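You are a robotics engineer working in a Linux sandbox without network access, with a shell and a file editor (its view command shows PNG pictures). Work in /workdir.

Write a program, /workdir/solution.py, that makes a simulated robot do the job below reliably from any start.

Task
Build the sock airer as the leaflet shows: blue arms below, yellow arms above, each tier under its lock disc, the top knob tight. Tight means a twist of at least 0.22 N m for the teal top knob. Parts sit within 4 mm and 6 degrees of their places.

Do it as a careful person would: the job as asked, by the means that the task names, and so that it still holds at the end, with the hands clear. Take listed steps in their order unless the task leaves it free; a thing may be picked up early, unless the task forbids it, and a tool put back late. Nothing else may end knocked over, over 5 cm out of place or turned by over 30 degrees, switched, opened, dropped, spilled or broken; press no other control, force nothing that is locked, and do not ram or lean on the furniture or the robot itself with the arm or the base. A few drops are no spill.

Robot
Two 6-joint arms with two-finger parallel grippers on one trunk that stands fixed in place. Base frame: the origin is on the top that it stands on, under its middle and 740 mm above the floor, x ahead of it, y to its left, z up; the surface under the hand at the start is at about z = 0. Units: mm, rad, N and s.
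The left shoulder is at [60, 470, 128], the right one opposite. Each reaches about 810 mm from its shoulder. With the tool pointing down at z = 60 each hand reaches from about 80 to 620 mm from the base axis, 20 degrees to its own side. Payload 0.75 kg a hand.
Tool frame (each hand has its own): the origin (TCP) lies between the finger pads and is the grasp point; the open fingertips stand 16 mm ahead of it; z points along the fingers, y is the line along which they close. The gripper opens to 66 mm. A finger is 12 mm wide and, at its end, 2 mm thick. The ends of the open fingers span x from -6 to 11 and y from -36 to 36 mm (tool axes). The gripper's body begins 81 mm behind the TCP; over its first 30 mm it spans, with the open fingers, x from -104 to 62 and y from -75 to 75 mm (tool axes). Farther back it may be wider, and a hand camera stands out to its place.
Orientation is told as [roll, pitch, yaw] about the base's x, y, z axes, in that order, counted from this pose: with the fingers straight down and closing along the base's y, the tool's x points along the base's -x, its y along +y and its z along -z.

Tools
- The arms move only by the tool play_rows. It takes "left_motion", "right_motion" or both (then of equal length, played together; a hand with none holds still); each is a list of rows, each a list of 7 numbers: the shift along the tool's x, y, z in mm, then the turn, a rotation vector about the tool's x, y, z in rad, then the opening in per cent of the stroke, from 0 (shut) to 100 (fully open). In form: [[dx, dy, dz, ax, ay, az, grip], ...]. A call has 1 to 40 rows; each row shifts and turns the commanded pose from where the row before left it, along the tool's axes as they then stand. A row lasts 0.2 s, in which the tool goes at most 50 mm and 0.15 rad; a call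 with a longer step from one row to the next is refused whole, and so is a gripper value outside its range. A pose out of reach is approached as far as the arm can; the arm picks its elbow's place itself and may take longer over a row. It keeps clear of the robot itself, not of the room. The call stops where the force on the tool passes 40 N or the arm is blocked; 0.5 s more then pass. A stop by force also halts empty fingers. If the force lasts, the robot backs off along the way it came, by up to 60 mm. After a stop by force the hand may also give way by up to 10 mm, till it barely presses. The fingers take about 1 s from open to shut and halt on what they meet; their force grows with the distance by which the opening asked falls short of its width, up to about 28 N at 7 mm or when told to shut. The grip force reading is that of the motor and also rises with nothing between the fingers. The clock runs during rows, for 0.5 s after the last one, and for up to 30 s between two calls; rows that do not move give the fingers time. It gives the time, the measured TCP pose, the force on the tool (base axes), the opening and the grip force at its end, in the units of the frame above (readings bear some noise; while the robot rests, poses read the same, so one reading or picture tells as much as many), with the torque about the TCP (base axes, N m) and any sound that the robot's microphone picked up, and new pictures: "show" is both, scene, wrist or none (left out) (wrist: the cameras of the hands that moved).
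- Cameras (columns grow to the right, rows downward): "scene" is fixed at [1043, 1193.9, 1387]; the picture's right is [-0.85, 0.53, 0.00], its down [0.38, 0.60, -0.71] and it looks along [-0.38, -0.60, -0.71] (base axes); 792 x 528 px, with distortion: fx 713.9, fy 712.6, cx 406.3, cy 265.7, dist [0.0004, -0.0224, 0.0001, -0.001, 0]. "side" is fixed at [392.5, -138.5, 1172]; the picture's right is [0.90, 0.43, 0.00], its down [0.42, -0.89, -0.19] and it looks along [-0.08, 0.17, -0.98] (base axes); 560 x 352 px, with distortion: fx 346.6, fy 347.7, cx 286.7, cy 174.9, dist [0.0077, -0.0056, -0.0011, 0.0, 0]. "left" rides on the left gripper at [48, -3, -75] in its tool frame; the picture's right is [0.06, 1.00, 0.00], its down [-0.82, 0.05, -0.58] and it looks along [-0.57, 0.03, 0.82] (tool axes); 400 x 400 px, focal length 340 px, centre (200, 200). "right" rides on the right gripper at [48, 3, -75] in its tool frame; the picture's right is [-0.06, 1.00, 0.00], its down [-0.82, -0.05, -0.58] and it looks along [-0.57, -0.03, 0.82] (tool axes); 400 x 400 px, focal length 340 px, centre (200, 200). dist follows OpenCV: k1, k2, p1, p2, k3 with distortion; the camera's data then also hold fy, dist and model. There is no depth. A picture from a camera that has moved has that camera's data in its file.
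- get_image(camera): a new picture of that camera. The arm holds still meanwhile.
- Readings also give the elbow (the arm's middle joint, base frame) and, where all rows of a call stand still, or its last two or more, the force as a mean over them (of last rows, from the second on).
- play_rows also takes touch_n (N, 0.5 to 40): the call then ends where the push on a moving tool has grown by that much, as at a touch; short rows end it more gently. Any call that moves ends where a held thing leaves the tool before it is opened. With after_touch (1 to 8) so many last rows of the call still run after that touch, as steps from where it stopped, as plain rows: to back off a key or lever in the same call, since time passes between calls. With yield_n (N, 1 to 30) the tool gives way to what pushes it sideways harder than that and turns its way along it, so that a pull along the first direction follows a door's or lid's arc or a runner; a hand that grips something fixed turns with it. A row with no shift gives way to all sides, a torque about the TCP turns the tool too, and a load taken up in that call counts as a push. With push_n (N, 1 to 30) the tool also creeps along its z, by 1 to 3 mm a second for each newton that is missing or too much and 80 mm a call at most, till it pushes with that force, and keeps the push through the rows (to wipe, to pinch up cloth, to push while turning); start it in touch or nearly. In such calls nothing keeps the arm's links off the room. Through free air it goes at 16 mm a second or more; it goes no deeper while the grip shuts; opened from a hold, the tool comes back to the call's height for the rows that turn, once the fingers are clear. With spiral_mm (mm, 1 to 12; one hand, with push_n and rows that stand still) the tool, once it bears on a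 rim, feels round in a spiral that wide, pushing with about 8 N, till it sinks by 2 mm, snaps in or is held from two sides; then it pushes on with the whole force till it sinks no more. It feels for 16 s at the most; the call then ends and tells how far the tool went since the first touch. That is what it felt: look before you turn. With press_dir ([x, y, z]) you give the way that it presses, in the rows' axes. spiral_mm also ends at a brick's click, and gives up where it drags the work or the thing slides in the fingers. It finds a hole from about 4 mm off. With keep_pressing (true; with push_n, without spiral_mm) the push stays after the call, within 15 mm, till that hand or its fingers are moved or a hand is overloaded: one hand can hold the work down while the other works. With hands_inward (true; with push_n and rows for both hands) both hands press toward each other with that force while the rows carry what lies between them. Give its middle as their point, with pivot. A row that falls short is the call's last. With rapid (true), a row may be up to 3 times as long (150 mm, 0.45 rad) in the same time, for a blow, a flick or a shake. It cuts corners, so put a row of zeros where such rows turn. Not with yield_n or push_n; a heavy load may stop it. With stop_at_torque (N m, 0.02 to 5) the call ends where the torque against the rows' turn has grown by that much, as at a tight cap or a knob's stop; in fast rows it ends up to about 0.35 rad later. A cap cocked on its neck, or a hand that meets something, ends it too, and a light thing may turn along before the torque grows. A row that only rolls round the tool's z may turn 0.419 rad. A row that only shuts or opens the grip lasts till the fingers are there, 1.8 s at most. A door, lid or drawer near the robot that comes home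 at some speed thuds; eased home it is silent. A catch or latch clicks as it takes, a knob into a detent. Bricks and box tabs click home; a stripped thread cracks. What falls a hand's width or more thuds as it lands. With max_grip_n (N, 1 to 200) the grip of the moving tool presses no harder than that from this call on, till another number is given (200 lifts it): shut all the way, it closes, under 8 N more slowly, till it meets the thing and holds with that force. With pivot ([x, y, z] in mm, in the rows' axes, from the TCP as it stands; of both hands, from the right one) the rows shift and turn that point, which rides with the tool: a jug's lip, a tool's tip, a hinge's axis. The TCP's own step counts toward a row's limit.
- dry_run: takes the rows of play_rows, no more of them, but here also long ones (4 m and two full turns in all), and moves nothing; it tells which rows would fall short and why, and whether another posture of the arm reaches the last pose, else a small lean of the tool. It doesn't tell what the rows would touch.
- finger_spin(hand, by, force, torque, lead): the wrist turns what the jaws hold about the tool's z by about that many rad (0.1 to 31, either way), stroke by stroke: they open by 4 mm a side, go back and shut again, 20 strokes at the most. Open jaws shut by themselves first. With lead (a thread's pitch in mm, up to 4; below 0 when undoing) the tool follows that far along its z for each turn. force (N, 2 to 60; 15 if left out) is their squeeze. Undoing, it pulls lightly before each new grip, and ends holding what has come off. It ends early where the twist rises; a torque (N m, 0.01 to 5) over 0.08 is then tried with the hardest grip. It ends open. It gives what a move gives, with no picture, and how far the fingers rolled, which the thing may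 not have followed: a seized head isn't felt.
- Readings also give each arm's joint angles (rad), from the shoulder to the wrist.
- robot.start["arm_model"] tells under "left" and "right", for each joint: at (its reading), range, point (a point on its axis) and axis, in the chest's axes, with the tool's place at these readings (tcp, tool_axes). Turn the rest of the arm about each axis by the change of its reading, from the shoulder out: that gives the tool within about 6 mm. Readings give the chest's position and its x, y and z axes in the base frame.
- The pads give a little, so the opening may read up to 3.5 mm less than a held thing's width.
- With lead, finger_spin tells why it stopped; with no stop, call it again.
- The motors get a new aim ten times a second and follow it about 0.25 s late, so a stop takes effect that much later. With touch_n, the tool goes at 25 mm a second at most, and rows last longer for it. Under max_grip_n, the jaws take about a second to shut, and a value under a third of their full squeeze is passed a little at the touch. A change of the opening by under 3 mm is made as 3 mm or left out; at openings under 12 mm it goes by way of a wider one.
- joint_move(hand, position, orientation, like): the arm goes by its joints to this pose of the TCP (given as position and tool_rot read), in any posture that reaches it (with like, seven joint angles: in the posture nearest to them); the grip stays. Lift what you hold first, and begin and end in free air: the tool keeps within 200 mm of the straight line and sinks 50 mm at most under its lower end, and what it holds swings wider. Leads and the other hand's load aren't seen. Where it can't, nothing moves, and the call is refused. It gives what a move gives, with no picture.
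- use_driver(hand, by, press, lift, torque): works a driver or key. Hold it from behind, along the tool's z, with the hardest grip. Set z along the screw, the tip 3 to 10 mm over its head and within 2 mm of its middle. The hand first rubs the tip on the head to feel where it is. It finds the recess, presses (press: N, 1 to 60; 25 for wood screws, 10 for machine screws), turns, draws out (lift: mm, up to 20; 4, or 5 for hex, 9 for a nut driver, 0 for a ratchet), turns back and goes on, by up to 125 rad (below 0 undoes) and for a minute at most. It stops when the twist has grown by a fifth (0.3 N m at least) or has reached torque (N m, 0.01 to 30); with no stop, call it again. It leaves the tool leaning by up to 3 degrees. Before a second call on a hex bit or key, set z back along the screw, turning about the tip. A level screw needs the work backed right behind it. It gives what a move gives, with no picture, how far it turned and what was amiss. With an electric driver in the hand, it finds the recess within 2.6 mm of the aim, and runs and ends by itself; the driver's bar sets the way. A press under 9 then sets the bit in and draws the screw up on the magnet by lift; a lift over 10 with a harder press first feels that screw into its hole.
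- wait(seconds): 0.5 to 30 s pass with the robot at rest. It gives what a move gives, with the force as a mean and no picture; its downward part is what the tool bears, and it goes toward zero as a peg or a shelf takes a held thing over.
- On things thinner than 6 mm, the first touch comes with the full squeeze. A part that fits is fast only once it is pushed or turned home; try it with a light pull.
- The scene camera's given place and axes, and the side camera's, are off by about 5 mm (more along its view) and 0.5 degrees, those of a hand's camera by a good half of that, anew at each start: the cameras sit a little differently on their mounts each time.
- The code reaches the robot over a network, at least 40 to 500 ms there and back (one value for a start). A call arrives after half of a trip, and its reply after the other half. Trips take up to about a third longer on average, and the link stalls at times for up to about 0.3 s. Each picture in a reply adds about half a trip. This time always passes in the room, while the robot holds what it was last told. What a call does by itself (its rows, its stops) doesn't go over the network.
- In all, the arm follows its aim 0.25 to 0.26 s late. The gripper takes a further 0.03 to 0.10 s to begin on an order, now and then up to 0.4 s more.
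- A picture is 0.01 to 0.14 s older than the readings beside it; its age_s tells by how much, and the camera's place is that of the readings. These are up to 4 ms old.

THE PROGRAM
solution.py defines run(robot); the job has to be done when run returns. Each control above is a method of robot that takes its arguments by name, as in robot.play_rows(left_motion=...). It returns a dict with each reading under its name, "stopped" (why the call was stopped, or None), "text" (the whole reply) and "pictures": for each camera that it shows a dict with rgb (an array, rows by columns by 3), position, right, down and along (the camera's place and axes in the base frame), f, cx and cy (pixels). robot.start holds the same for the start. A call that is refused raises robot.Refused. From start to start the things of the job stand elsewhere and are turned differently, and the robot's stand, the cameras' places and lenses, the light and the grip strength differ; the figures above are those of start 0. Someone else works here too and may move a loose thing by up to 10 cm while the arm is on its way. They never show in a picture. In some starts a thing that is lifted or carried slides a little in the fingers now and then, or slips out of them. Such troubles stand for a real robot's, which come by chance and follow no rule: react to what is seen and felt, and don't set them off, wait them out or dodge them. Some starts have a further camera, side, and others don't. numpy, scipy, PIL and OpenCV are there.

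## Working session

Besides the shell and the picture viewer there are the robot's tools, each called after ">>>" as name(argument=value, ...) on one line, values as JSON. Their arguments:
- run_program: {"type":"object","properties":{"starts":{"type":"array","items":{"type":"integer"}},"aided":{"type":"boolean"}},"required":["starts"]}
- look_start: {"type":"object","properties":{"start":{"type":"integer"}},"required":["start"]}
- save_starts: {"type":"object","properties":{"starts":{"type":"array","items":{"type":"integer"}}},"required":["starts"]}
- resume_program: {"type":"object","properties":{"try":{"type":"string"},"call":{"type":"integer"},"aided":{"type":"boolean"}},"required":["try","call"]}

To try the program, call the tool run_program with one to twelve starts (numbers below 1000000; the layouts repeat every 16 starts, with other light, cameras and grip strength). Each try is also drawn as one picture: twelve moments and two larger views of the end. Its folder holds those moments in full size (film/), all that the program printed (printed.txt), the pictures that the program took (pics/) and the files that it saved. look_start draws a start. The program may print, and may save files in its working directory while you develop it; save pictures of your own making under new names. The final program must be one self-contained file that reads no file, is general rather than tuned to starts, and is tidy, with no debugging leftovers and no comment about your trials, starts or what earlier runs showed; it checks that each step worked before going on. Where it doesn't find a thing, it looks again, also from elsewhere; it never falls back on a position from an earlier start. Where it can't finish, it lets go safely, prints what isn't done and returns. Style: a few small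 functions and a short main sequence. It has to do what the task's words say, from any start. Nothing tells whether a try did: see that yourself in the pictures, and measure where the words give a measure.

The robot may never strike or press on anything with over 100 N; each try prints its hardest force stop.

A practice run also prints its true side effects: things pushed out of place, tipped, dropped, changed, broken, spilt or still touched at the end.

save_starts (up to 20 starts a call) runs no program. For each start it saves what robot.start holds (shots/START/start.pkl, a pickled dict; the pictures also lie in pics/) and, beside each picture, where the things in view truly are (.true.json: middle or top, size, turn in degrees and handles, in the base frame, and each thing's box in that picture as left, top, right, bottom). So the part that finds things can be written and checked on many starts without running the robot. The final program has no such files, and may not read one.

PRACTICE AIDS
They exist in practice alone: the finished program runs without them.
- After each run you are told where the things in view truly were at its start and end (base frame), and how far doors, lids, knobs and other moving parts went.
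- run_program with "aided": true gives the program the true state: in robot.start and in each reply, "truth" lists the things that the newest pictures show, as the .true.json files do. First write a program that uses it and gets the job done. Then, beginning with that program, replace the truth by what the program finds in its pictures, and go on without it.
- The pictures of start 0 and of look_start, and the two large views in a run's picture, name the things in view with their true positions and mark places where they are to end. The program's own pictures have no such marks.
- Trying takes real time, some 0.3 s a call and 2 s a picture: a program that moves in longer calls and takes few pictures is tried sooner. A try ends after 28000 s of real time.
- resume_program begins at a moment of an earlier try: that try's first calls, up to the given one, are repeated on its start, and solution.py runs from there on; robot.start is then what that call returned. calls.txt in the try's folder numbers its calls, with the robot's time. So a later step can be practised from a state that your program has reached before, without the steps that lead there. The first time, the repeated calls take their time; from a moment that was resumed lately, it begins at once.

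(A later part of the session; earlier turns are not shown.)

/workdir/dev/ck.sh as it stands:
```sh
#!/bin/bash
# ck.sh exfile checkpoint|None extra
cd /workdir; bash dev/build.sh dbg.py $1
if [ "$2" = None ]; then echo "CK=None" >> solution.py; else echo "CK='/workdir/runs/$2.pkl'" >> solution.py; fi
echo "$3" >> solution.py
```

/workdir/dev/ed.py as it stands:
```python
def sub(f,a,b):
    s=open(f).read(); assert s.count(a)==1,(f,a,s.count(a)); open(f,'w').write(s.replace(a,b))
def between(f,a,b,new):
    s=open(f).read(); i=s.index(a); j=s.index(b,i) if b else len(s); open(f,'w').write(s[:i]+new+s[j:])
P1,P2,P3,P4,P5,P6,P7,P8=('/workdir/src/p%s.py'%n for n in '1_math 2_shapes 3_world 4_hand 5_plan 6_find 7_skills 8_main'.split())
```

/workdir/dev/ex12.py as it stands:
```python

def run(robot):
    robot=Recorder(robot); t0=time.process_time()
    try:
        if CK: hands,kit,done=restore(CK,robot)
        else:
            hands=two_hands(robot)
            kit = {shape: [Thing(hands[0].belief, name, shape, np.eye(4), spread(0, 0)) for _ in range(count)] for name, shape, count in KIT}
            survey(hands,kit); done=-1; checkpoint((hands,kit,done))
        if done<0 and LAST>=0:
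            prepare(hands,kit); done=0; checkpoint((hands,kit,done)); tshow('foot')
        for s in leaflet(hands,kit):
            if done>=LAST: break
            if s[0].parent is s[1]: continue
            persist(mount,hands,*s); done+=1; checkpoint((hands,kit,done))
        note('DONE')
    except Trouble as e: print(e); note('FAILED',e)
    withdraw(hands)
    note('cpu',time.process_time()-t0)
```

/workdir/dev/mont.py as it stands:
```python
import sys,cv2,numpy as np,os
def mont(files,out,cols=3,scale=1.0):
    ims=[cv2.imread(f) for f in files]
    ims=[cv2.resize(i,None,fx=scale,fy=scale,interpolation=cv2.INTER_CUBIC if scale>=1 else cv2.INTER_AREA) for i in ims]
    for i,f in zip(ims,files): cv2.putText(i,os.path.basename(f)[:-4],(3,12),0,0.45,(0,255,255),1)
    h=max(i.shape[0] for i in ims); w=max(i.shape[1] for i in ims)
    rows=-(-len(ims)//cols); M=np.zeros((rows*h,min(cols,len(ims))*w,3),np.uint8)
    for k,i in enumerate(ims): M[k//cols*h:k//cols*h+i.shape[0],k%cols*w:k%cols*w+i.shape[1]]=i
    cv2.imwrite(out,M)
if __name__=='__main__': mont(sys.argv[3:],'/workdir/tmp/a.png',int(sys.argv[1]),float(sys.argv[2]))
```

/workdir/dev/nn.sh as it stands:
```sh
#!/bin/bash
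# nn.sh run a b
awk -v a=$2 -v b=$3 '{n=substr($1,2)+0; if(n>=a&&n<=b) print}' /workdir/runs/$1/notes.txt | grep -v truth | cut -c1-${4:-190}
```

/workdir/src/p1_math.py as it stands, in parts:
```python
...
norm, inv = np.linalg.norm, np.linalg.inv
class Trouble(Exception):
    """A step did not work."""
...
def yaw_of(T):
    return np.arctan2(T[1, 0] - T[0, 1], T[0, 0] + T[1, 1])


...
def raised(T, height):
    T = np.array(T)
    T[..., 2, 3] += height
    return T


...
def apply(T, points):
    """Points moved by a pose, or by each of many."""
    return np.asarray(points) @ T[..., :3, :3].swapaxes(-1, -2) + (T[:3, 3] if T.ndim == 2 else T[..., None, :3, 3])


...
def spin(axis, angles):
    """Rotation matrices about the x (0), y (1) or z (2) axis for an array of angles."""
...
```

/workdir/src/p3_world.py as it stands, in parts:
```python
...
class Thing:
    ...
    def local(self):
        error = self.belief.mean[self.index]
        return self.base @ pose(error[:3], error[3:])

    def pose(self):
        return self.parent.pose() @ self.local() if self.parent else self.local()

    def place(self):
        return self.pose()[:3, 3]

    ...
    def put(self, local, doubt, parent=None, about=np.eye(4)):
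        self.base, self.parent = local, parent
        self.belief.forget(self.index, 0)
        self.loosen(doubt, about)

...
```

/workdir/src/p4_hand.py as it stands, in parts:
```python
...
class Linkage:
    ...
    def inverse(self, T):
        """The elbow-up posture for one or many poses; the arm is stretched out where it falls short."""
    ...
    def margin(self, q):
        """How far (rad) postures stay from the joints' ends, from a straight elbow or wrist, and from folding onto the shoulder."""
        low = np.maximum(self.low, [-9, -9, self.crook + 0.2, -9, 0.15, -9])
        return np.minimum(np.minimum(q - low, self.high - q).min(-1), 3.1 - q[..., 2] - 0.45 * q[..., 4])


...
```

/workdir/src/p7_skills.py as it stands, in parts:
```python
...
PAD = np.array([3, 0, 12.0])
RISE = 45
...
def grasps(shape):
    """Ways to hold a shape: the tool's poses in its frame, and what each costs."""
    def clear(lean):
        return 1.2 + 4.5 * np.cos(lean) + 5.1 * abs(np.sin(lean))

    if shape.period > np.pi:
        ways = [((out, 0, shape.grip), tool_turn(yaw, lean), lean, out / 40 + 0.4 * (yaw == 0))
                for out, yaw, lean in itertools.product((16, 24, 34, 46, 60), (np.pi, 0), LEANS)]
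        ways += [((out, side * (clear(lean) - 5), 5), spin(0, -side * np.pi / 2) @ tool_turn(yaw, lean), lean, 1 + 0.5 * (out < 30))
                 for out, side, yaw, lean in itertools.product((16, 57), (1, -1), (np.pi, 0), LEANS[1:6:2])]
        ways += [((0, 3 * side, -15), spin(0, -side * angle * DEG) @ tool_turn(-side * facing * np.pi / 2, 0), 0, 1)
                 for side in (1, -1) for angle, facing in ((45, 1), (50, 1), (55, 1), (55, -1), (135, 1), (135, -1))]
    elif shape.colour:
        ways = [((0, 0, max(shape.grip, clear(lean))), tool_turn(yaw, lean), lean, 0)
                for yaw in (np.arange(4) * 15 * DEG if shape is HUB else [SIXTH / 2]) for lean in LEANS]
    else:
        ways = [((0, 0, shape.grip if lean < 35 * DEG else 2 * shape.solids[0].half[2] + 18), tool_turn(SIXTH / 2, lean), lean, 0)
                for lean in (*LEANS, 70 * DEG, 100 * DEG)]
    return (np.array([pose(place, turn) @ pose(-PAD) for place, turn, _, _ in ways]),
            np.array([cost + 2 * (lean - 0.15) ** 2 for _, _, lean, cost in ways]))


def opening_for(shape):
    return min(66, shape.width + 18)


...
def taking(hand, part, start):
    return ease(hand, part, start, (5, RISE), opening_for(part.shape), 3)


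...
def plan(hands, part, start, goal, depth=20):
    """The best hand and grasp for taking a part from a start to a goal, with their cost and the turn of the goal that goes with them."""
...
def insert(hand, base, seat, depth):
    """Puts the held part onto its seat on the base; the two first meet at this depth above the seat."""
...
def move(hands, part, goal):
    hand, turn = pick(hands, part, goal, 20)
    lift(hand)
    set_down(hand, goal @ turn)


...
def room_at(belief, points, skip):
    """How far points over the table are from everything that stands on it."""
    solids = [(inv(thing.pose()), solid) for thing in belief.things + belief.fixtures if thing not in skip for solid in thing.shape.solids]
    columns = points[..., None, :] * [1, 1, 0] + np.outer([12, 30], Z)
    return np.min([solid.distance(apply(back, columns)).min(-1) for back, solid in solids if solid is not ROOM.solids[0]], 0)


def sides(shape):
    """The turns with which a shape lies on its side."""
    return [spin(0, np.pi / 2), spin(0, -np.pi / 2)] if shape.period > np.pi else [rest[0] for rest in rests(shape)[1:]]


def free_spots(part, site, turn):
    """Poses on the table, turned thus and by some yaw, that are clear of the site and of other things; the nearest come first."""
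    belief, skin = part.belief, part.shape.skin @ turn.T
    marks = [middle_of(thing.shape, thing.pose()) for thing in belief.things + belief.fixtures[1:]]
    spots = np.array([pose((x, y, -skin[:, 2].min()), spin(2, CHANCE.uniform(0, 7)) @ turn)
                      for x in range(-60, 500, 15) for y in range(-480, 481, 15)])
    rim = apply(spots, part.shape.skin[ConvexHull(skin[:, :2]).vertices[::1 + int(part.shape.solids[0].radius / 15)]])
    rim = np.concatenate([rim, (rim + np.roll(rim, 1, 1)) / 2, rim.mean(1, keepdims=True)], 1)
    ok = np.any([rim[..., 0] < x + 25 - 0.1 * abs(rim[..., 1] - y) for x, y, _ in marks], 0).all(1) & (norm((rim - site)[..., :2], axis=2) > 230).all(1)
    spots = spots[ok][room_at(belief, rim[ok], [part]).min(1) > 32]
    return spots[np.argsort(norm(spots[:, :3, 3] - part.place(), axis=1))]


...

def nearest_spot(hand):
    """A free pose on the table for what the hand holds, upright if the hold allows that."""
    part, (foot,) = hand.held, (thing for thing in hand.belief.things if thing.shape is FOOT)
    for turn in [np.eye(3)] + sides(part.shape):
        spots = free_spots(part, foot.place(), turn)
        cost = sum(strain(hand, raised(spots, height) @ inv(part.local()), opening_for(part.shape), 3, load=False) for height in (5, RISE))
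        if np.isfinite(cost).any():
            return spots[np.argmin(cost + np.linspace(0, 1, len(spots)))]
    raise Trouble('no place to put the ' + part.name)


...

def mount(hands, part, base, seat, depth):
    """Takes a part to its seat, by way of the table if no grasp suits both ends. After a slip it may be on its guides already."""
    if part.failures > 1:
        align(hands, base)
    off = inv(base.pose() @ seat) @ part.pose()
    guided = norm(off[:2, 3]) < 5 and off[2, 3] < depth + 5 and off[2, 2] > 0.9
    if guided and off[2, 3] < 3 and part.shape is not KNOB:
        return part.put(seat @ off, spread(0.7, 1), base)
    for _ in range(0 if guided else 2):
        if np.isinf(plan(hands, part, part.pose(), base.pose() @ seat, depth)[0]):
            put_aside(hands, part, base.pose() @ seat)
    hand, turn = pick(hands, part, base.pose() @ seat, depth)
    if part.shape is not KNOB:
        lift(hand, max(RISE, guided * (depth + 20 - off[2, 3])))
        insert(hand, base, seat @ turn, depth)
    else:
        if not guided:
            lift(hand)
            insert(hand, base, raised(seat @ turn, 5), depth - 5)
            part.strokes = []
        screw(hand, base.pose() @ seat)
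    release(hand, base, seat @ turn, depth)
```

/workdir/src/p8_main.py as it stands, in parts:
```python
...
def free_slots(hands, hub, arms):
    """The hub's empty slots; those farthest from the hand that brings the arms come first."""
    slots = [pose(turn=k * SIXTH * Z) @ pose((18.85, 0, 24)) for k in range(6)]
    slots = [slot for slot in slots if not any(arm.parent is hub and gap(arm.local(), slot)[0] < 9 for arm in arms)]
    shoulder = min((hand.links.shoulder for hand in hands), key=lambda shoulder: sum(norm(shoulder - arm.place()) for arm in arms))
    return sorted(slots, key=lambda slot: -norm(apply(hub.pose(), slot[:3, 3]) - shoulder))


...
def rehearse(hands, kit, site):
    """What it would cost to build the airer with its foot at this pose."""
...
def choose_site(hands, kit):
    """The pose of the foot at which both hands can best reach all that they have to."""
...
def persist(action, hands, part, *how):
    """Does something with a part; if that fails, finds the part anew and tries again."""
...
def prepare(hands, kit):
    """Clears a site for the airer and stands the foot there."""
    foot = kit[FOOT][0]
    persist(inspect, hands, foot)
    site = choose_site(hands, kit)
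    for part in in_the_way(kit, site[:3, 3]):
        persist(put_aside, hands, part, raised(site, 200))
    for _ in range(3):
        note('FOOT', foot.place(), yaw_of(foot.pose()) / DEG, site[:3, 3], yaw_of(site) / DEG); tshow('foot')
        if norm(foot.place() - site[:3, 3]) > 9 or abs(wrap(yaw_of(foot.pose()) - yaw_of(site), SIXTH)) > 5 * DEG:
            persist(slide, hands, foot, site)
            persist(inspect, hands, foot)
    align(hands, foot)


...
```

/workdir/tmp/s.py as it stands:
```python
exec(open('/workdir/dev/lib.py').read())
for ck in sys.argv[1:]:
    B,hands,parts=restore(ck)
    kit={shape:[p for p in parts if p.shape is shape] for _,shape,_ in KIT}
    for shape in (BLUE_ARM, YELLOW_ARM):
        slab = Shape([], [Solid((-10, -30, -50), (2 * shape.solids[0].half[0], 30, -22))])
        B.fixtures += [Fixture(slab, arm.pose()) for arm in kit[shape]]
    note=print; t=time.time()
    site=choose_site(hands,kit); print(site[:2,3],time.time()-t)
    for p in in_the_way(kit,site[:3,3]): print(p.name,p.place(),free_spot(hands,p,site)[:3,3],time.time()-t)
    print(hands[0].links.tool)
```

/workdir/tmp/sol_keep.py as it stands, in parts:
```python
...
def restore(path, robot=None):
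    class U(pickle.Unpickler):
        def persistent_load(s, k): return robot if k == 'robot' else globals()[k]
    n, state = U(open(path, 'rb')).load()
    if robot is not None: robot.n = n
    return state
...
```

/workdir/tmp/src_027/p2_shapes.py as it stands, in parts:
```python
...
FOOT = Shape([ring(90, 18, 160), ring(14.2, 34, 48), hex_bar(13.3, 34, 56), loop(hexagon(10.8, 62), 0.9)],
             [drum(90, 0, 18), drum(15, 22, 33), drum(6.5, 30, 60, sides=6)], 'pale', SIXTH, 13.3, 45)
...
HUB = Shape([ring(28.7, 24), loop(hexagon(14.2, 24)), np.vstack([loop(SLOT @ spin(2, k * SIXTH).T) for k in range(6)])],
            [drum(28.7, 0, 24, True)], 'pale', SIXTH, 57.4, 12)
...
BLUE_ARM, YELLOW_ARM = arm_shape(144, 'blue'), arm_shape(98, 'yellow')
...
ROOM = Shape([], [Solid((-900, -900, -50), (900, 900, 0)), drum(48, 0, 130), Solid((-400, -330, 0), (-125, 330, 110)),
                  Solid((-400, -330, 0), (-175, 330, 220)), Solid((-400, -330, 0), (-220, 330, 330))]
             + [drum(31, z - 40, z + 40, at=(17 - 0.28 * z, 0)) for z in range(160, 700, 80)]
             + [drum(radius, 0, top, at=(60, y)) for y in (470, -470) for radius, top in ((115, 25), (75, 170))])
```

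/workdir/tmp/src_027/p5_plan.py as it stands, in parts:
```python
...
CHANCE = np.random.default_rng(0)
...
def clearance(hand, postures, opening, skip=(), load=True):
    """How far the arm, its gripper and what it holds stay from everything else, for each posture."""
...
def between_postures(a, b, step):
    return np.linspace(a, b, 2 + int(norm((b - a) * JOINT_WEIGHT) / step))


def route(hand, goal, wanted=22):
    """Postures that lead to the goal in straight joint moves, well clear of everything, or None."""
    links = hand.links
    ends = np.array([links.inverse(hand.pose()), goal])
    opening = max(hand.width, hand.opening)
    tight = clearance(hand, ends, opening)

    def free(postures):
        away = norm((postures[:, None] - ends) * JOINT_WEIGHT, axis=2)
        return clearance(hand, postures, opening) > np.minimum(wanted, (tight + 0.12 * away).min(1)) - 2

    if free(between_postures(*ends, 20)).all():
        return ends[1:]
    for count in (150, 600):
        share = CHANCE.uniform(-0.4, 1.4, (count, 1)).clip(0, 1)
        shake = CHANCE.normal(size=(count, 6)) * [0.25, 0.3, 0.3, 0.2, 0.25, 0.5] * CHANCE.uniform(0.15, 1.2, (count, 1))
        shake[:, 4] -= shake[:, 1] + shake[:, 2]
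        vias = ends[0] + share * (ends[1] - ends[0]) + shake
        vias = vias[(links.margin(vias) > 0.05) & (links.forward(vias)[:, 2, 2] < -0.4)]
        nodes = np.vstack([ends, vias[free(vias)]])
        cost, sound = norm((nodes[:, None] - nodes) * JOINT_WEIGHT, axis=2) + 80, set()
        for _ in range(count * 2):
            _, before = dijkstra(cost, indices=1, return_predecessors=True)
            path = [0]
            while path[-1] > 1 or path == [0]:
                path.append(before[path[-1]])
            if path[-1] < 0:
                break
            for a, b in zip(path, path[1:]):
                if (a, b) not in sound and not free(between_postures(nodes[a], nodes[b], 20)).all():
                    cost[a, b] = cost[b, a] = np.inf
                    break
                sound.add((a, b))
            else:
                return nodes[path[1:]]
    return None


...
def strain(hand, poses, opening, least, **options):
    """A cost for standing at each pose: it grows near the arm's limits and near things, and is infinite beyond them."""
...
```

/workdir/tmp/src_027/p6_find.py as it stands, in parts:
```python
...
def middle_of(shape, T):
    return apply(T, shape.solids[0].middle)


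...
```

```bash
cd /workdir; python3 dev/mont.py 4 0.45 runs/028_start35/v07{67,69,72,74}_left.jpg runs/028_start41/v060{0,3,5,7}_left.jpg; cat > tmp/n1.py <<'E'
import sys,time; sys.path.insert(0,'/workdir/dev')
from holdt import *
for f in ('028_start35/rec0779','028_start41/rec0607'):
    hands,kit,done,part=restore('tmp/snap/%s.pkl'%f); part.failures=1
    T=part.pose(); print(f,T[:3,3],T[:3,0],T[:3,2],'foot',kit[FOOT][0].place())
    G,C=grasps(part.shape)
    for h in hands:
        c=taking(h,part,T)[0]; print(h.side,np.isfinite(c).sum())
        if h.side=='left':
          for k,g in enumerate(G):
            P=T@g
            if P[2,2]<-0.55:
                q=h.links.inverse(np.array([raised(P,5),raised(P,45)])); print('  ',k,(g@pose(PAD))[:3,3],'z',P[:3,2],'margin',h.links.margin(q),'clear',clearance(h,q,27,skip=[part],load=False),'%.1f'%c[k])
E
python3 tmp/n1.py
```

```text
028_start35/rec0779 [279.8  226.46   7.31] [-0.57  0.82  0.  ] [-0.81 -0.57 -0.11] foot [174.08  23.03   0.11]
left 3
   96 [16.   -2.17  5.  ] z [-0.11  0.34 -0.93] margin [-0.04 -0.06] clear [ 5.73 15.82] inf
   97 [16.  -0.7  5. ] z [ 0.09  0.07 -0.99] margin [-0.03 -0.05] clear [ 6.89 37.15] inf
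   98 [16.   -2.17  5.  ] z [ 0.28 -0.22 -0.94] margin [ 0.03 -0.04] clear [ 8.27 38.69] inf
   99 [16.   -2.17  5.  ] z [ 0.28 -0.22 -0.94] margin [0.26 0.43] clear [ 6.59 36.92] 0.4
   100 [16.  -0.7  5. ] z [ 0.09  0.07 -0.99] margin [0.52 0.51] clear [ 6.89 -0.6 ] inf
   101 [16.   -2.17  5.  ] z [-0.11  0.34 -0.93] margin [0.61 0.6 ] clear [0.71 8.42] inf
   108 [57.   -2.17  5.  ] z [-0.11  0.34 -0.93] margin [-0.04 -0.06] clear [ 0.41 27.33] inf
   109 [57.  -0.7  5. ] z [ 0.09  0.07 -0.99] margin [-0.03 -0.05] clear [-2.8  26.22] inf
   110 [57.   -2.17  5.  ] z [ 0.28 -0.22 -0.94] margin [ 0.01 -0.06] clear [-5.2  27.61] inf
   111 [57.   -2.17  5.  ] z [ 0.28 -0.22 -0.94] margin [0.25 0.3 ] clear [-6.55 24.3 ] inf
   112 [57.  -0.7  5. ] z [ 0.09  0.07 -0.99] margin [0.39 0.38] clear [-5.44 24.43] inf
   113 [57.   -2.17  5.  ] z [-0.11  0.34 -0.93] margin [0.47 0.46] clear [-3.42 11.95] inf
   120 [  0.  -3. -15.] z [ 0.64  0.45 -0.62] margin [0.42 0.41] clear [-41.8  -35.35] inf
   121 [  0.  -3. -15.] z [ 0.59  0.42 -0.69] margin [0.44 0.43] clear [-30.92 -18.57] inf
   122 [  0.  -3. -15.] z [ 0.54  0.38 -0.75] margin [0.46 0.45] clear [-20.38  -1.56] inf
   123 [  0.  -3. -15.] z [ 0.54  0.38 -0.75] margin [0.46 0.45] clear [-24.44  -7.2 ] inf
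   124 [  0.  -3. -15.] z [-0.51 -0.36 -0.78] margin [0.56 0.55] clear [12.81 40.  ] 0.1
   125 [  0.  -3. -15.] z [-0.51 -0.36 -0.78] margin [0.55 0.54] clear [ 9.69 40.  ] 0.1
right 0
028_start41/rec0607 [274.39 116.2    3.22] [-0.91  0.41 -0.01] [ 0.41  0.91 -0.05] foot [178.77   2.13   0.64]
left 0
   90 [16.    2.17  5.  ] z [-0.32  0.09 -0.94] margin [0.33 0.35] clear [-30.11 -24.45] inf
   91 [16.   0.7  5. ] z [-0.01 -0.05 -1.  ] margin [0.49 0.5 ] clear [-10.1  -11.42] inf
   92 [16.    2.17  5.  ] z [ 0.31 -0.19 -0.93] margin [0.39 0.52] clear [-1.68  1.04] inf
   93 [16.    2.17  5.  ] z [ 0.31 -0.19 -0.93] margin [0.4  0.53] clear [-17.95  -5.45] inf
   94 [16.   0.7  5. ] z [-0.01 -0.05 -1.  ] margin [0.76 0.8 ] clear [-15.81 -18.55] inf
   95 [16.    2.17  5.  ] z [-0.32  0.09 -0.94] margin [0.72 0.78] clear [-27.   -24.45] inf
   102 [57.    2.17  5.  ] z [-0.32  0.09 -0.94] margin [0.36 0.38] clear [-8.94 -7.35] inf
   103 [57.   0.7  5. ] z [-0.01 -0.05 -1.  ] margin [0.55 0.56] clear [-0.98 -3.35] inf
   104 [57.    2.17  5.  ] z [ 0.31 -0.19 -0.93] margin [0.39 0.52] clear [-20.56 -23.75] inf
   105 [57.    2.17  5.  ] z [ 0.31 -0.19 -0.93] margin [0.39 0.52] clear [-19.04 -25.87] inf
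   106 [57.   0.7  5. ] z [-0.01 -0.05 -1.  ] margin [0.69 0.68] clear [-12.13 -20.59] inf
   107 [57.    2.17  5.  ] z [-0.32  0.09 -0.94] margin [0.77 0.76] clear [-13.76 -14.16] inf
   114 [  0.   3. -15.] z [-0.3  -0.68 -0.67] margin [0.62 0.62] clear [ 1.3  10.84] inf
   115 [  0.   3. -15.] z [-0.27 -0.62 -0.73] margin [0.66 0.66] clear [-5.12  7.49] inf
   116 [  0.   3. -15.] z [-0.24 -0.56 -0.79] margin [0.62 0.7 ] clear [-11.2    3.99] inf
   117 [  0.   3. -15.] z [-0.24 -0.56 -0.79] margin [0.62 0.69] clear [0.79 8.08] inf
   118 [  0.   3. -15.] z [ 0.29  0.61 -0.74] margin [0.45 0.43] clear [-43.29 -31.11] inf
   119 [  0.   3. -15.] z [ 0.29  0.61 -0.74] margin [0.47 0.44] clear [-39.18 -29.81] inf
right 0
```

View /workdir/tmp/a.png

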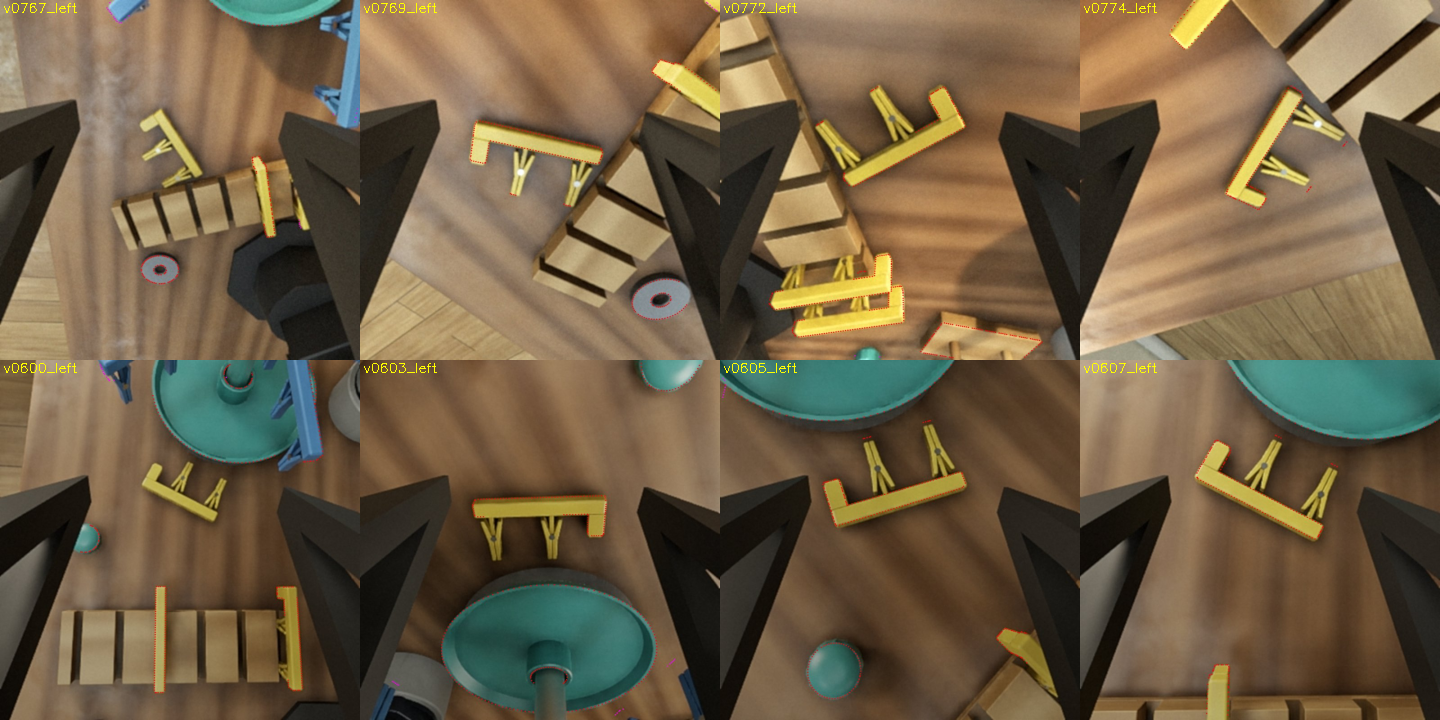

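```bash
cd /workdir; cat > tmp/n2.py <<'E'
import sys,time; sys.path.insert(0,'/workdir/dev')
from holdt import *
def who(h,P,part):
    b=h.belief; th,fx=b.things,b.fixtures; out=[]
    for t in th+fx:
        if t is part: continue
        b.things,b.fixtures=[t],[]; c=clearance(h,h.links.inverse(P[None]),27,load=False)[0]
        if c<8: out.append('%s %.1f'%(getattr(t,'name','room' if t.shape is ROOM else 'rack'),c))
    b.things,b.fixtures=th,fx; return out
for f in ('028_start35/rec0779','028_start41/rec0607'):
    hands,kit,done,part=restore('tmp/snap/%s.pkl'%f); part.failures=1; T=part.pose(); h=hands[0]
    G,C=grasps(part.shape)
    if '41' in f:
        for k in (92,103,114,115,116,117): print(k,who(h,raised(T@G[k],5),part),who(h,raised(T@G[k],45),part))
    site=kit[FOOT][0].place()
    for turn in [np.eye(3)]+sides(part.shape):
        spots=free_spots(part,site,turn); S_=spots[::1+len(spots)//60]
        a=[np.isfinite(plan(hands,part,T,s)[0]) for s in S_]
        b=[np.isfinite(plan(hands,part,s,pose((*s[:2,3],44),yaw_of(s)*Z))[0]) for s in S_]
        print(f,len(spots),len(S_),sum(a),sum(b),sum(np.array(a)&b),[tuple(s[:2,3].astype(int).tolist()) for s in S_[:60:6]])
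E
time python3 tmp/n2.py
```

```text
028_start35/rec0779 113 57 0 57 0 [(15, 300), (15, -195), (30, -240), (-30, -240), (-60, -255), (360, -375), (315, -405), (360, -420), (330, -450), (315, -480)]
028_start35/rec0779 71 36 0 11 0 [(0, -150), (0, -210), (-60, -240), (-15, -300), (225, -420), (300, -465)]
028_start35/rec0779 60 30 0 5 0 [(-45, -90), (30, -225), (30, -270), (-30, -300), (330, -435)]
92 ['blue arm -1.7', 'room 5.1'] ['blue arm 1.0']
103 ['blue arm -1.0', 'room 3.2'] ['blue arm -3.4']
114 ['blue arm 1.3', 'room 4.0'] []
115 ['blue arm -5.1', 'room 4.3'] ['blue arm 7.5']
116 ['blue arm -11.2', 'room 4.6'] ['blue arm 4.0']
117 ['room 7.6', 'rack 0.9', 'rack 0.8'] []
028_start41/rec0607 86 43 0 43 0 [(45, 255), (-60, 270), (75, -240), (-15, -225), (15, -285), (15, -315), (300, -450), (225, -480)]
028_start41/rec0607 46 46 0 6 0 [(45, 225), (0, 285), (30, -210), (30, -240), (0, -240), (30, -285), (-30, -300), (240, -465)]
028_start41/rec0607 57 57 0 5 0 [(45, 210), (270, 480), (-15, -165), (15, -210), (-15, -210), (-30, -210), (45, -300), (0, -300), (-45, -330), (285, -480)]
real	0m24.738s
user	0m23.500s
sys	0m0.122s
```

```bash
cd /workdir; cat > tmp/e.py <<'E'
import sys; sys.path.insert(0,'/workdir/dev')
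from ed import *
between(P7,"def free_spots(","def mount(",'''def free_spots(part, turn, site=None):
    """Some poses on the table, turned thus and by any yaw, that are clear of other things; the nearest come first.
    Those that are to stay free of the airer on its site keep more room."""
    belief, skin = part.belief, part.shape.skin @ turn.T
    marks = [middle_of(thing.shape, thing.pose()) for thing in belief.things + belief.fixtures[1:]]
    spots = np.array([pose((x, y, -skin[:, 2].min()), spin(2, CHANCE.uniform(0, 7)) @ turn) for x in range(-60, 500, 12) for y in range(-480, 481, 12)])
    rim = apply(spots, part.shape.skin[ConvexHull(skin[:, :2]).vertices[::1 + int(part.shape.solids[0].radius / 15)]])
    rim = np.concatenate([rim, (rim + np.roll(rim, 1, 1)) / 2, rim.mean(1, keepdims=True)], 1)
    ok = np.any([rim[..., 0] < x + 25 - 0.1 * abs(rim[..., 1] - y) for x, y, _ in marks], 0).all(1)
    if site is not None:
        ok &= (norm((rim - site)[..., :2], axis=2) > 230).all(1)
    spots = spots[ok][room_at(belief, rim[ok], [part]).min(1) > (20 if site is None else 32)]
    order = np.argsort(norm(spots[:, :3, 3] - part.place(), axis=1))
    return spots[order[np.unique((np.linspace(0, 0.99, 90) ** 2 * len(order)).astype(int))[:len(order)]]]


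def best_spot(hands, part, goal, site):
    """A free pose on the table to which the part can be taken, and from which it can go on to the goal or else be stood up."""
    for turns in ([np.eye(3)], lying := sides(part.shape)):
        options = []
        for turn in turns:
            for k, spot in enumerate(free_spots(part, turn, site)):
                onward = pose((*spot[:2, 3], -part.shape.skin[:, 2].min()), yaw_of(spot) * Z) if turns is lying else goal
                if np.isfinite(cost := plan(hands, part, part.pose(), spot)[0]):
                    options.append((cost + plan(hands, part, spot, onward)[0] + k / 60, len(options), spot))
        if options and np.isfinite(min(options)[0]):
            return min(options)[2]
    raise Trouble('no way to move the ' + part.name)


def spot_for_held(hand):
    """A free pose on the table for what the hand holds, upright if the hold allows that."""
    part = hand.held
    for turn in [np.eye(3)] + sides(part.shape):
        spots = free_spots(part, turn)
        cost = sum(strain(hand, raised(spots, height) @ inv(part.local()), opening_for(part.shape), 3, load=False) for height in (5, RISE))
        if np.isfinite(cost).any():
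            return spots[np.argmin(cost + np.linspace(0, 1, len(spots)))]
    raise Trouble('no place to put the ' + part.name)


def put_aside(hands, part, goal, site=None):
    move(hands, part, best_spot(hands, part, goal, site))


''')
sub(P8,"nearest_spot(hand)","spot_for_held(hand)")
sub(P8,"persist(put_aside, hands, part, raised(site, 200))","persist(put_aside, hands, part, raised(site, 200), site[:3, 3])")
sub(P7,"((45, 1), (50, 1), (55, 1), (55, -1), (135, 1), (135, -1))","((40, 1), (45, 1), (50, 1), (55, 1), (50, -1), (55, -1), (135, 1), (135, -1))")
E
python3 tmp/e.py; bash dev/ck.sh ex12.py None "LAST=20"; cat > tmp/n3.py <<'E'
import sys,time; sys.path.insert(0,'/workdir/dev')
from holdt import *
for f in ('028_start35/rec0779','028_start35/rec0800','028_start41/rec0607','028_start41/rec0630'):
    hands,kit,done,part=restore('tmp/snap/%s.pkl'%f); part.failures=1
    hub=kit[HUB][1]; goal=hub.pose()@free_slots(hands,hub,kit[YELLOW_ARM])[0]; t=time.process_time()
    try:
        for k in range(2):
            s=best_spot(hands,part,goal,None); c=plan(hands,part,part.pose(),s); print(f,s[:3,3],s[2,2].round(1),'%.1f'%c[0],(c[2]@pose(PAD))[:3,3],'%.0fs'%(time.process_time()-t)); part.put(s,0)
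            if s[2,2]>.9: break
    except Trouble as e: print(f,e)
hands,kit,done,part=restore('tmp/snap/028_start35/rec0743.pkl'); print(spot_for_held(hands[0])[:3])
E
python3 tmp/n3.py; bash dev/nn.sh 028_start27 49 58 150; bash dev/nn.sh 028_start27 92 100 150;  bash dev/nn.sh 028_start38 766 772 150
```

```text
028_start35/rec0779 [300.   252.     4.85] 0.0 2.8 [16.   -2.17  5.  ] 11s
028_start35/rec0779 [324. 144.  44.] 1.0 1.4 [  0.  -3. -15.] 17s
028_start35/rec0800 [312. 168.  44.] 1.0 2.0 [  0.  -3. -15.] 5s
028_start41/rec0607 [276.  96.  44.] 1.0 1.7 [  0.   3. -15.] 6s
028_start41/rec0630 [276. 120.  44.] 1.0 2.3 [  0.   3. -15.] 5s
[51] see left foot(0.83,168,1.4mm,3.3d) lock disc(0.92,96,0.8mm,0.1d) hub(0.96,25,0.7mm,0.1d)
[51] site [229.22  27.31] -28 [0.9 0.1 0.  1.2 1.1 1.3 0.9 0.6 0.7 0.3 1.7 1.5 2.7 2.1 0.8 0.8] 16.88780053247079
[51] site [175. -10.] 30 [0.6 0.1 0.  0.9 0.8 0.7 0.6 0.6 0.9 0.4 1.8 1.7 2.6 1.9 0.9 1.1] 15.716176341239924
[51] site [175.  20.] 30 [0.6 0.1 0.  1.  1.  1.  0.7 0.6 0.9 0.3 1.7 1.3 1.8 1.4 0.8 1. ] 14.328509402089729
[51] site [175.  50.] 30 [0.3 0.1 0.  1.3 1.1 1.4 0.8 0.7 1.  0.2 1.4 1.2 1.4 1.2 0.7 0.9] 13.627315702629513
[51] site [175.  80.] 30 [0.3 0.1 0.  1.8 1.4 2.  1.3 0.7 1.1 0.1 1.2 1.1 1.3 1.1 0.7 0.8] 15.152876109521001
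[51] site [205. -40.] 30 [ 0.6  0.1  0.1  0.8  0.8  0.7  0.6  0.6  0.7  0.7  1.9  2.3 12.  12.   1.2  1. ] 36.146982910893
[51] site [205. -10.] 30 [ 0.6  0.1  0.1  1.   0.9  0.7  0.7  0.6  0.8  0.6  1.6  1.7 12.  12.   0.9  0.9] 35.160235415714624
[51] site [205.  20.] 30 [0.6 0.1 0.  1.1 1.1 1.1 0.7 0.6 0.8 0.3 1.6 1.4 2.3 1.9 0.8 0.8] 15.285025610115458
[51] site [205.  50.] 30 [0.6 0.1 0.  1.3 1.2 1.5 1.  0.7 0.9 0.2 1.4 1.5 1.6 1.6 0.7 0.8] 15.096627704314761
[51] site [205.  80.] 30 [0.9 0.2 0.  1.6 1.5 2.6 1.9 0.7 0.9 0.2 1.3 1.3 1.4 1.3 0.7 0.7] 17.294952138802728
[51] PLAN lock disc left 0.3759030009129575 [-0.   -5.04 17.81] 10.000000000000012 [0.   0.98 0.17]
[53] see left lock disc(0.88,97,0.7mm,0.1d)
[54]       reach 0 1.5 [0.59 0.51 0.92]
[55] see left lock disc(0.89,98,0.4mm,0.1d)
[56]       reach 0 1.5 [ 0.65 -0.46  0.01]
[57]       reach 0 1.3 [-0.45 -0.45 -0.44]
[57] at grasp left t 244.1 [276.57 184.43  17.37] err [-0.48 -0.45 -0.44] [ 0.01 -0.1  -0.17] F [ 0.3 -1.3  7.9] T [0.07 0.28 0.04] w 65.9
[58] TROUBLE the fingers missed the lock disc
[93] see left lock disc(0.84,99,0.5mm,0.5d)
[94]       reach 0 1.5 [ 1.   -0.39  0.53]
[95] see left lock disc(0.87,99,0.3mm,0.0d)
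[96]       reach 0 1.5 [ 0.08 -0.73 -1.21]
[97]       reach 0 1.3 [-0.28 -0.02  0.  ]
[97] at grasp left t 407.3 [196.34 162.76  17.85] err [-0.28  0.01  0.01] [-0.15 -0.    0.05] F [ 0.7 -1.4  1.4] T [0.07 0.04 0.01] w 64.0
[99] lifted left t 410.9 [194.41 163.18  60.67]  F [ 0.4 -0.3 -2.2] T [-0.11 -0.02 -0.01] w 55.6
[100] see left lock disc(0.86,86,0.8mm,0.1d)
[100] HOLD lock disc [ 0.37 -0.   -0.65] [0.05 0.07 0.  ]
[100] TROUBLE no free way for the left hand
[766]    stage 0.5 [ 0.67 -0.39  0.14] [3.2 5.  2.4]
[767]    stage -3.0 [ 0.13 -0.15  2.23] [0.9 4.7 3.8]
[768] see right lock disc(0.99,83,0.2mm,0.1d)
[768] HOLD lock disc [-0.09 -0.02  0.13] [-0.01  0.07 -0.05]
[768] SEATED lock disc -1.4434864921928465 0
[771] see right lock disc(0.98,97,0.6mm,0.1d) short pole(0.96,24,0.3mm,0.1d)
[771] RESULT lock disc [-0.31  0.43 -0.22] [-0.01  0.03  0.  ]
[771] CHECKPOINT
[771] PLAN knob left 1.1002036831779132 [ 0.91 -0.91 22.3 ] 19.999999999999993 [ 0.66 -0.66 -0.34]
[772] TROUBLE no free way for the left handTraceback (most recent call last):
  File "/workdir/tmp/n3.py", line 11, in <module>
    hands,kit,done,part=restore('tmp/snap/028_start35/rec0743.pkl'); print(spot_for_held(hands[0])[:3])
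                                                                           ~~~~~~~~~~~~~^^^^^^^^^^
  File "/workdir/solution.py", line 1554, in spot_for_held
    raise Trouble('no place to put the ' + part.name)
solution.Trouble: no place to put the yellow arm
```

```bash
cd /workdir; cat > tmp/e.py <<'E'
import sys; sys.path.insert(0,'/workdir/dev')
from ed import *
sub(P7,"    for turn in [np.eye(3)] + sides(part.shape):\n","    for turn in [np.eye(3), *sides(part.shape), part.pose()[:3, :3]]:\n")
sub(P5,"def route(hand, goal, wanted=22):","def route(hand, goal):")
sub(P5,"    def free(postures):","    def free(postures, wanted):")
sub(P5,"    if free(between_postures(*ends, 20)).all():","    if free(between_postures(*ends, 20), 22).all():")
sub(P5,"    for count in (150, 600):","    for count, wanted in ((150, 22), (600, 22), (600, 17), (900, 12)):")
sub(P5,"vias[free(vias)]","vias[free(vias, wanted)]")
sub(P5,"not free(between_postures(nodes[a], nodes[b], 20)).all()","not free(between_postures(nodes[a], nodes[b], 20), wanted).all()")
E
python3 tmp/e.py; bash dev/ck.sh ex12.py None "LAST=20"; cat > tmp/n4.py <<'E'
import sys,time; sys.path.insert(0,'/workdir/dev')
from holdt import *
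if sys.argv[1]=='0':
    hands,kit,done,part=restore('tmp/snap/028_start35/rec0743.pkl'); print(spot_for_held(hands[0])[:3])
S.note=lambda *a: print(a[1].round(),a[3],'%.1f'%a[4],flush=True)
for d in (sorted(glob.glob('runs/028_*'))+['runs/026_start%d'%n for n in (24,28,29,30)])[int(sys.argv[1])::2]:
    hands,kit,done=restore(sorted(glob.glob(d+'/ck*.pkl'))[1]); print(d[-2:],end=' ')
    rehearse(hands,kit,kit[FOOT][0].pose())
E
export OMP_NUM_THREADS=1 OPENBLAS_NUM_THREADS=1; (python3 tmp/n4.py 0 > tmp/o0.txt 2>&1 &); python3 tmp/n4.py 1 > tmp/o1.txt 2>&1; sleep 8; cat tmp/o0.txt tmp/o1.txt
```

```text
[[ -0.88  -0.23   0.41 336.  ]
 [  0.17  -0.97  -0.18 216.  ]
 [  0.44  -0.09   0.89  28.03]]
27 [175.  53.] [0.  0.2 0.  1.4 1.2 1.4 0.9 1.  1.1 0.3 1.4 1.1 1.4 1.3 1.  1.3] 15.1
32 [174.  50.] [0.  0.2 0.1 1.4 1.2 1.3 0.7 0.7 1.1 0.5 2.3 1.5 1.6 1.4 0.7 0.8] 15.4
34 [179.  22.] [0.  0.4 0.1 1.1 1.1 1.1 0.8 0.6 1.1 0.7 1.7 1.3 1.8 1.5 0.8 1.2] 15.2
36 [161.  49.] [0.  0.3 0.1 1.3 1.1 1.2 0.8 0.9 1.1 0.4 1.6 1.8 1.5 1.2 0.8 1.1] 15.4
38 [170.  50.] [0.3 0.2 0.1 1.5 1.2 1.3 1.  0.8 1.4 0.6 1.7 1.3 1.5 1.2 0.8 0.9] 15.7
41 [179.   2.] [0.  0.2 0.  1.1 1.  1.6 0.9 0.6 2.4 0.3 2.  1.7 2.  1.5 1.6 2.1] 19.1
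24 [207.  31.] [0.  0.2 0.  1.3 1.1 1.2 1.  0.8 1.  0.4 1.4 1.3 2.1 2.  1.1 1.4] 16.5
29 [173.  19.] [0.  0.2 0.1 1.1 1.  1.2 0.7 0.6 1.2 0.6 2.3 2.  1.9 1.4 0.9 1.2] 16.4
31 [173.  47.] [0.  0.3 0.1 1.3 1.1 1.3 1.  0.8 1.  0.4 1.6 1.3 1.5 1.2 0.7 0.9] 14.7
33 [180.  46.] [0.  0.2 0.1 1.4 1.2 1.1 1.1 0.9 1.2 0.6 1.2 1.2 2.1 2.3 1.1 0.7] 16.4
35 [175.  22.] [0.  0.2 0.  1.1 1.1 1.1 1.  0.6 1.5 0.2 1.8 1.6 1.7 1.2 2.5 2. ] 17.4
37 [174.  51.] [0.  0.3 0.  1.4 1.2 1.4 0.9 0.7 1.1 0.3 1.8 1.3 1.5 1.3 0.7 0.8] 14.7
39 [177.  53.] [ 0.   0.3  0.1  1.3  1.2  1.4  0.9  0.7  1.1  0.7  1.5  1.2 12.   1.3  0.7  1.5] 26.0
42 [174.  54.] [0.  0.2 0.1 1.4 1.2 1.4 1.  0.8 1.  0.4 1.7 1.2 1.5 1.2 0.8 2.1] 15.7
28 [177.  51.] [0.  0.4 0.  1.4 1.2 1.4 1.  0.7 1.5 0.5 1.4 1.3 1.4 1.2 1.  1. ] 15.4
30 [176. -11.] [0.  0.4 0.1 1.1 0.9 1.2 0.7 0.6 0.8 0.5 2.1 1.9 2.8 1.8 1.  1.4] 17.1
```

```bash
cd /workdir; cat > tmp/n5.py <<'E'
import sys,time; sys.path.insert(0,'/workdir/dev')
from holdt import *
hands,kit,done=restore(sorted(glob.glob('runs/028_start39/ck*.pkl'))[1])
G,C=grasps(YELLOW_ARM); h=hands[0]
for a in kit[YELLOW_ARM]:
    c=taking(h,a,a.pose())[0]; ok=np.flatnonzero(np.isfinite(c)); print(a.place().round(),len(ok))
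a=min(kit[YELLOW_ARM],key=lambda a:a.place()[0]); c=taking(h,a,a.pose())[0]
for k in np.flatnonzero(np.isfinite(c)): print((G[k]@pose(PAD))[:3,3],G[k][:3,2],G[k][0,0]>0,'%.1f'%c[k])
S.note=lambda *a: print(a[1].round(),a[3],'%.1f'%a[4],flush=True)
hands,kit,done=restore(sorted(glob.glob('runs/028_start39/ck*.pkl'))[0]); choose_site(hands,kit)
E
python3 tmp/n5.py
```

```text
[309. 327.  50.] 90
[268. 345.  50.] 90
[349. 310.  50.] 90
[228. 362.  50.] 85
[390. 292.  50.] 93
[188. 380.  50.] 0
[215.  51.] [ 1.2  0.3  0.1  1.4  1.3  1.6  1.1  0.7  1.   0.7  1.4  1.5 12.   1.1  0.7  2. ] 28.2
[175. -40.] [ 0.3  0.3  0.2  0.8  0.8  0.7  0.6  0.6  0.9  1.   2.   2.1 12.  12.   1.2  1.4] 37.1
[175. -10.] [ 0.3  0.3  0.1  1.   0.8  0.7  0.7  0.6  1.   0.9  2.   1.8 12.   2.1  0.9  1.9] 27.1
[175.  20.] [ 0.6  0.3  0.1  1.1  1.   1.   0.8  0.7  0.9  0.8  1.7  1.3 12.   1.4  1.   1.7] 26.6
[175.  50.] [ 0.6  0.3  0.1  1.3  1.1  1.4  0.9  0.7  1.   0.7  1.4  1.4 12.   1.2  0.7  1.6] 26.5
[175.  80.] [ 0.6  0.3  0.1  1.8  1.4  2.   1.4  0.8  1.1  0.7  1.4  1.2 12.   1.1  0.7  1.5] 28.1
[205. -40.] [ 0.9  0.3  0.2  0.8  0.8  0.7  0.7  0.6  0.9  1.2  1.9  2.2 12.  12.   1.3  1.3] 37.7
[205. -10.] [ 0.6  0.3  0.1  1.   1.   0.8  0.7  0.6  0.9  1.1  1.6  1.8 12.  12.   0.9  1.1] 36.5
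[205.  20.] [ 0.9  0.3  0.1  1.2  1.1  1.1  0.8  0.7  0.8  0.8  1.5  1.4 12.   1.9  1.   1.6] 27.2
[205.  50.] [ 0.6  0.3  0.1  1.4  1.2  1.5  1.1  0.7  0.9  0.7  1.4  1.2 12.   1.5  1.   1.5] 27.1
[205.  80.] [ 0.9  0.4  0.1  1.7  1.5  2.6  2.1  0.8  0.9  0.7  1.3  1.1 12.   1.3  0.9  1.4] 29.7
```

```bash
cd /workdir; cat > tmp/n6.py <<'E'
import sys,time; sys.path.insert(0,'/workdir/dev')
from holdt import *
hands,kit,done=restore(sorted(glob.glob('runs/028_start39/ck*.pkl'))[-1])
G,C=grasps(YELLOW_ARM); h=hands[0]
a=min([a for a in kit[YELLOW_ARM] if not a.parent],key=lambda a:a.place()[0]); T=a.pose(); print(T[:3,3],T[:3,0],h.links.high,h.links.low)
for k,g in enumerate(G[:90]):
    if (g@pose(PAD))[0,3] in (16,60) :
        q=h.links.inverse(np.array([raised(T@g,5),raised(T@g,45)])); cl=clearance(h,q,27,skip=[a],load=False)
        if cl.min()>-3: print(k,(g@pose(PAD))[0,3],g[:3,2],g[0,0]>0,q[0],'m',h.links.margin(q),'cl',cl)
E
python3 tmp/n6.py; grep PLAN runs/024_start7/notes.txt | grep yellow | cut -c1-120; grep -c "robot's body" runs/024_start7/notes.txt
```

```text
[187.77 380.08  50.  ] [0.4  0.92 0.  ] [3.05 1.22 3.11 3.05 2.2  3.05] [-3.05 -1.82  0.03 -3.05 -1.83 -3.05]
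0 16.0 [ 0.5  -0.   -0.87] False [-1.07 -0.33  2.57  0.43  1.27 -2.44] m [-0.04 -0.04] cl [13.22 24.46]
1 16.0 [ 0.34 -0.   -0.94] False [-0.92 -0.45  2.6   0.33  1.18 -2.23] m [-0.03 -0.01] cl [ 5.56 22.85]
3 16.0 [ 0.  0. -1.] False [-0.49 -0.57  2.63  0.    1.08 -1.65] m [-0.02  0.01] cl [-0.98 19.63]
4 16.0 [-0.17  0.   -0.98] False [-0.25 -0.55  2.64 -0.19  1.09 -1.32] m [-0.03 -0.01] cl [-0.81 16.94]
6 16.0 [-0.5   0.   -0.87] False [ 0.14 -0.38  2.62 -0.47  1.23 -0.79] m [-0.07 -0.07] cl [ 3.57 14.65]
7 16.0 [-0.64  0.   -0.77] False [ 0.27 -0.24  2.61 -0.55  1.3  -0.6 ] m [-0.09 -0.1 ] cl [ 9.48 13.79]
8 16.0 [-0.77  0.   -0.64] False [ 0.36 -0.09  2.58 -0.59  1.38 -0.46] m [-0.11 -0.12] cl [10.41 16.71]
9 16.0 [-0.5   0.   -0.87] True [ 0.11 -0.4   2.63 -0.48  1.23  2.33] m [-0.08 -0.07] cl [ 1.74 13.76]
11 16.0 [-0.17  0.   -0.98] True [-0.29 -0.56  2.63 -0.2   1.09  1.78] m [-0.03 -0.  ] cl [-0.27 17.33]
12 16.0 [ 0.  0. -1.] True [-0.53 -0.56  2.63  0.    1.08  1.45] m [-0.01  0.01] cl [-0.76 19.75]
13 16.0 [ 0.17 -0.   -0.98] True [-0.76 -0.52  2.61  0.18  1.11  1.14] m [-0.01  0.01] cl [ 2.27 21.34]
14 16.0 [ 0.34 -0.   -0.94] True [-0.95 -0.43  2.59  0.32  1.18  0.88] m [-0.02 -0.01] cl [ 8.42 22.66]
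15 16.0 [ 0.5  -0.   -0.87] True [-1.09 -0.31  2.57  0.42  1.26  0.68] m [-0.04 -0.03] cl [16.77 24.88]
16 16.0 [ 0.64 -0.   -0.77] True [-1.2  -0.17  2.54  0.48  1.34  0.53] m [-0.04 -0.05] cl [15.11 29.1 ]
17 16.0 [ 0.77 -0.   -0.64] True [-1.28 -0.03  2.51  0.53  1.42  0.42] m [-0.05 -0.07] cl [13.28 34.78]
72 60.0 [ 0.5  -0.   -0.87] False [-0.86 -0.42  2.64  0.5   1.21 -2.27] m [-0.09 -0.08] cl [-0.43  9.64]
73 60.0 [ 0.34 -0.   -0.94] False [-0.67 -0.52  2.64  0.37  1.13 -2.01] m [-0.05 -0.03] cl [-0.68 12.73]
74 60.0 [ 0.17 -0.   -0.98] False [-0.45 -0.56  2.64  0.2   1.08 -1.7 ] m [-0.02 -0.  ] cl [-0.98 16.94]
75 60.0 [ 0.  0. -1.] False [-0.21 -0.55  2.62  0.    1.07 -1.37] m [-0.01  0.02] cl [ 0.93 20.65]
76 60.0 [-0.17  0.   -0.98] False [ 0.01 -0.5   2.6  -0.18  1.12 -1.07] m [-0.    0.02] cl [ 6.23 23.72]
77 60.0 [-0.34  0.   -0.94] False [ 0.19 -0.4   2.57 -0.31  1.19 -0.83] m [-0.01  0.  ] cl [14.28 26.88]
78 60.0 [-0.5   0.   -0.87] False [ 0.32 -0.28  2.54 -0.4   1.27 -0.64] m [-0.01 -0.01] cl [17.12 31.11]
79 60.0 [-0.64  0.   -0.77] False [ 0.42 -0.14  2.51 -0.46  1.36 -0.51] m [-0.02 -0.02] cl [15.25 37.05]
80 60.0 [-0.77  0.   -0.64] False [ 0.49 -0.    2.47 -0.5   1.44 -0.4 ] m [-0.02 -0.04] cl [10.77 40.  ]
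81 60.0 [-0.5   0.   -0.87] True [ 0.3  -0.3   2.55 -0.41  1.28  2.48] m [-0.02 -0.02] cl [16.13 29.82]
82 60.0 [-0.34  0.   -0.94] True [ 0.16 -0.42  2.58 -0.32  1.19  2.29] m [-0.02 -0.  ] cl [10.69 26.21]
83 60.0 [-0.17  0.   -0.98] True [-0.02 -0.51  2.61 -0.18  1.12  2.04] m [-0.01  0.01] cl [ 3.61 23.26]
84 60.0 [ 0.  0. -1.] True [-0.25 -0.56  2.63  0.    1.08  1.74] m [-0.01  0.01] cl [-0.32 19.98]
85 60.0 [ 0.17 -0.   -0.98] True [-0.48 -0.56  2.64  0.2   1.08  1.4 ] m [-0.03 -0.  ] cl [-0.74 15.92]
86 60.0 [ 0.34 -0.   -0.94] True [-0.71 -0.5   2.64  0.37  1.13  1.09] m [-0.05 -0.04] cl [-0.99 11.81]
87 60.0 [ 0.5  -0.   -0.87] True [-0.89 -0.4   2.64  0.49  1.21  0.84] m [-0.09 -0.08] cl [0.55 9.85]
88 60.0 [ 0.64 -0.   -0.77] True [-1.03 -0.27  2.63  0.57  1.29  0.64] m [-0.11 -0.11] cl [4.63 9.58]
89 60.0 [ 0.77 -0.   -0.64] True [-1.14 -0.12  2.61  0.63  1.36  0.48] m [-0.13 -0.14] cl [10.15 10.55]
[495] PLAN yellow arm left 1.3202302202691882 [14.71  0.   16.8 ] 19.999999999999993 [-0.94  0.   -0.34]
[525] PLAN yellow arm left 1.1478440652196285 [ 9.08  0.   14.75] 19.999999999999993 [ 0.94 -0.    0.34]
[553] PLAN yellow arm left 1.4565323860237687 [ 7.4   0.   13.39] 29.99999999999999 [ 0.87 -0.    0.5 ]
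[583] PLAN yellow arm left 1.1736217615006201 [24.6  -0.   13.39] 29.99999999999999 [-0.87  0.    0.5 ]
[609] PLAN yellow arm left 0.7316542497840499 [22.92 -0.   14.75] 19.999999999999993 [-0.94  0.    0.34]
[643] PLAN yellow arm left 1.3387389719669942 [32.6  -0.   13.39] 29.99999999999999 [-0.87  0.    0.5 ]
0
```

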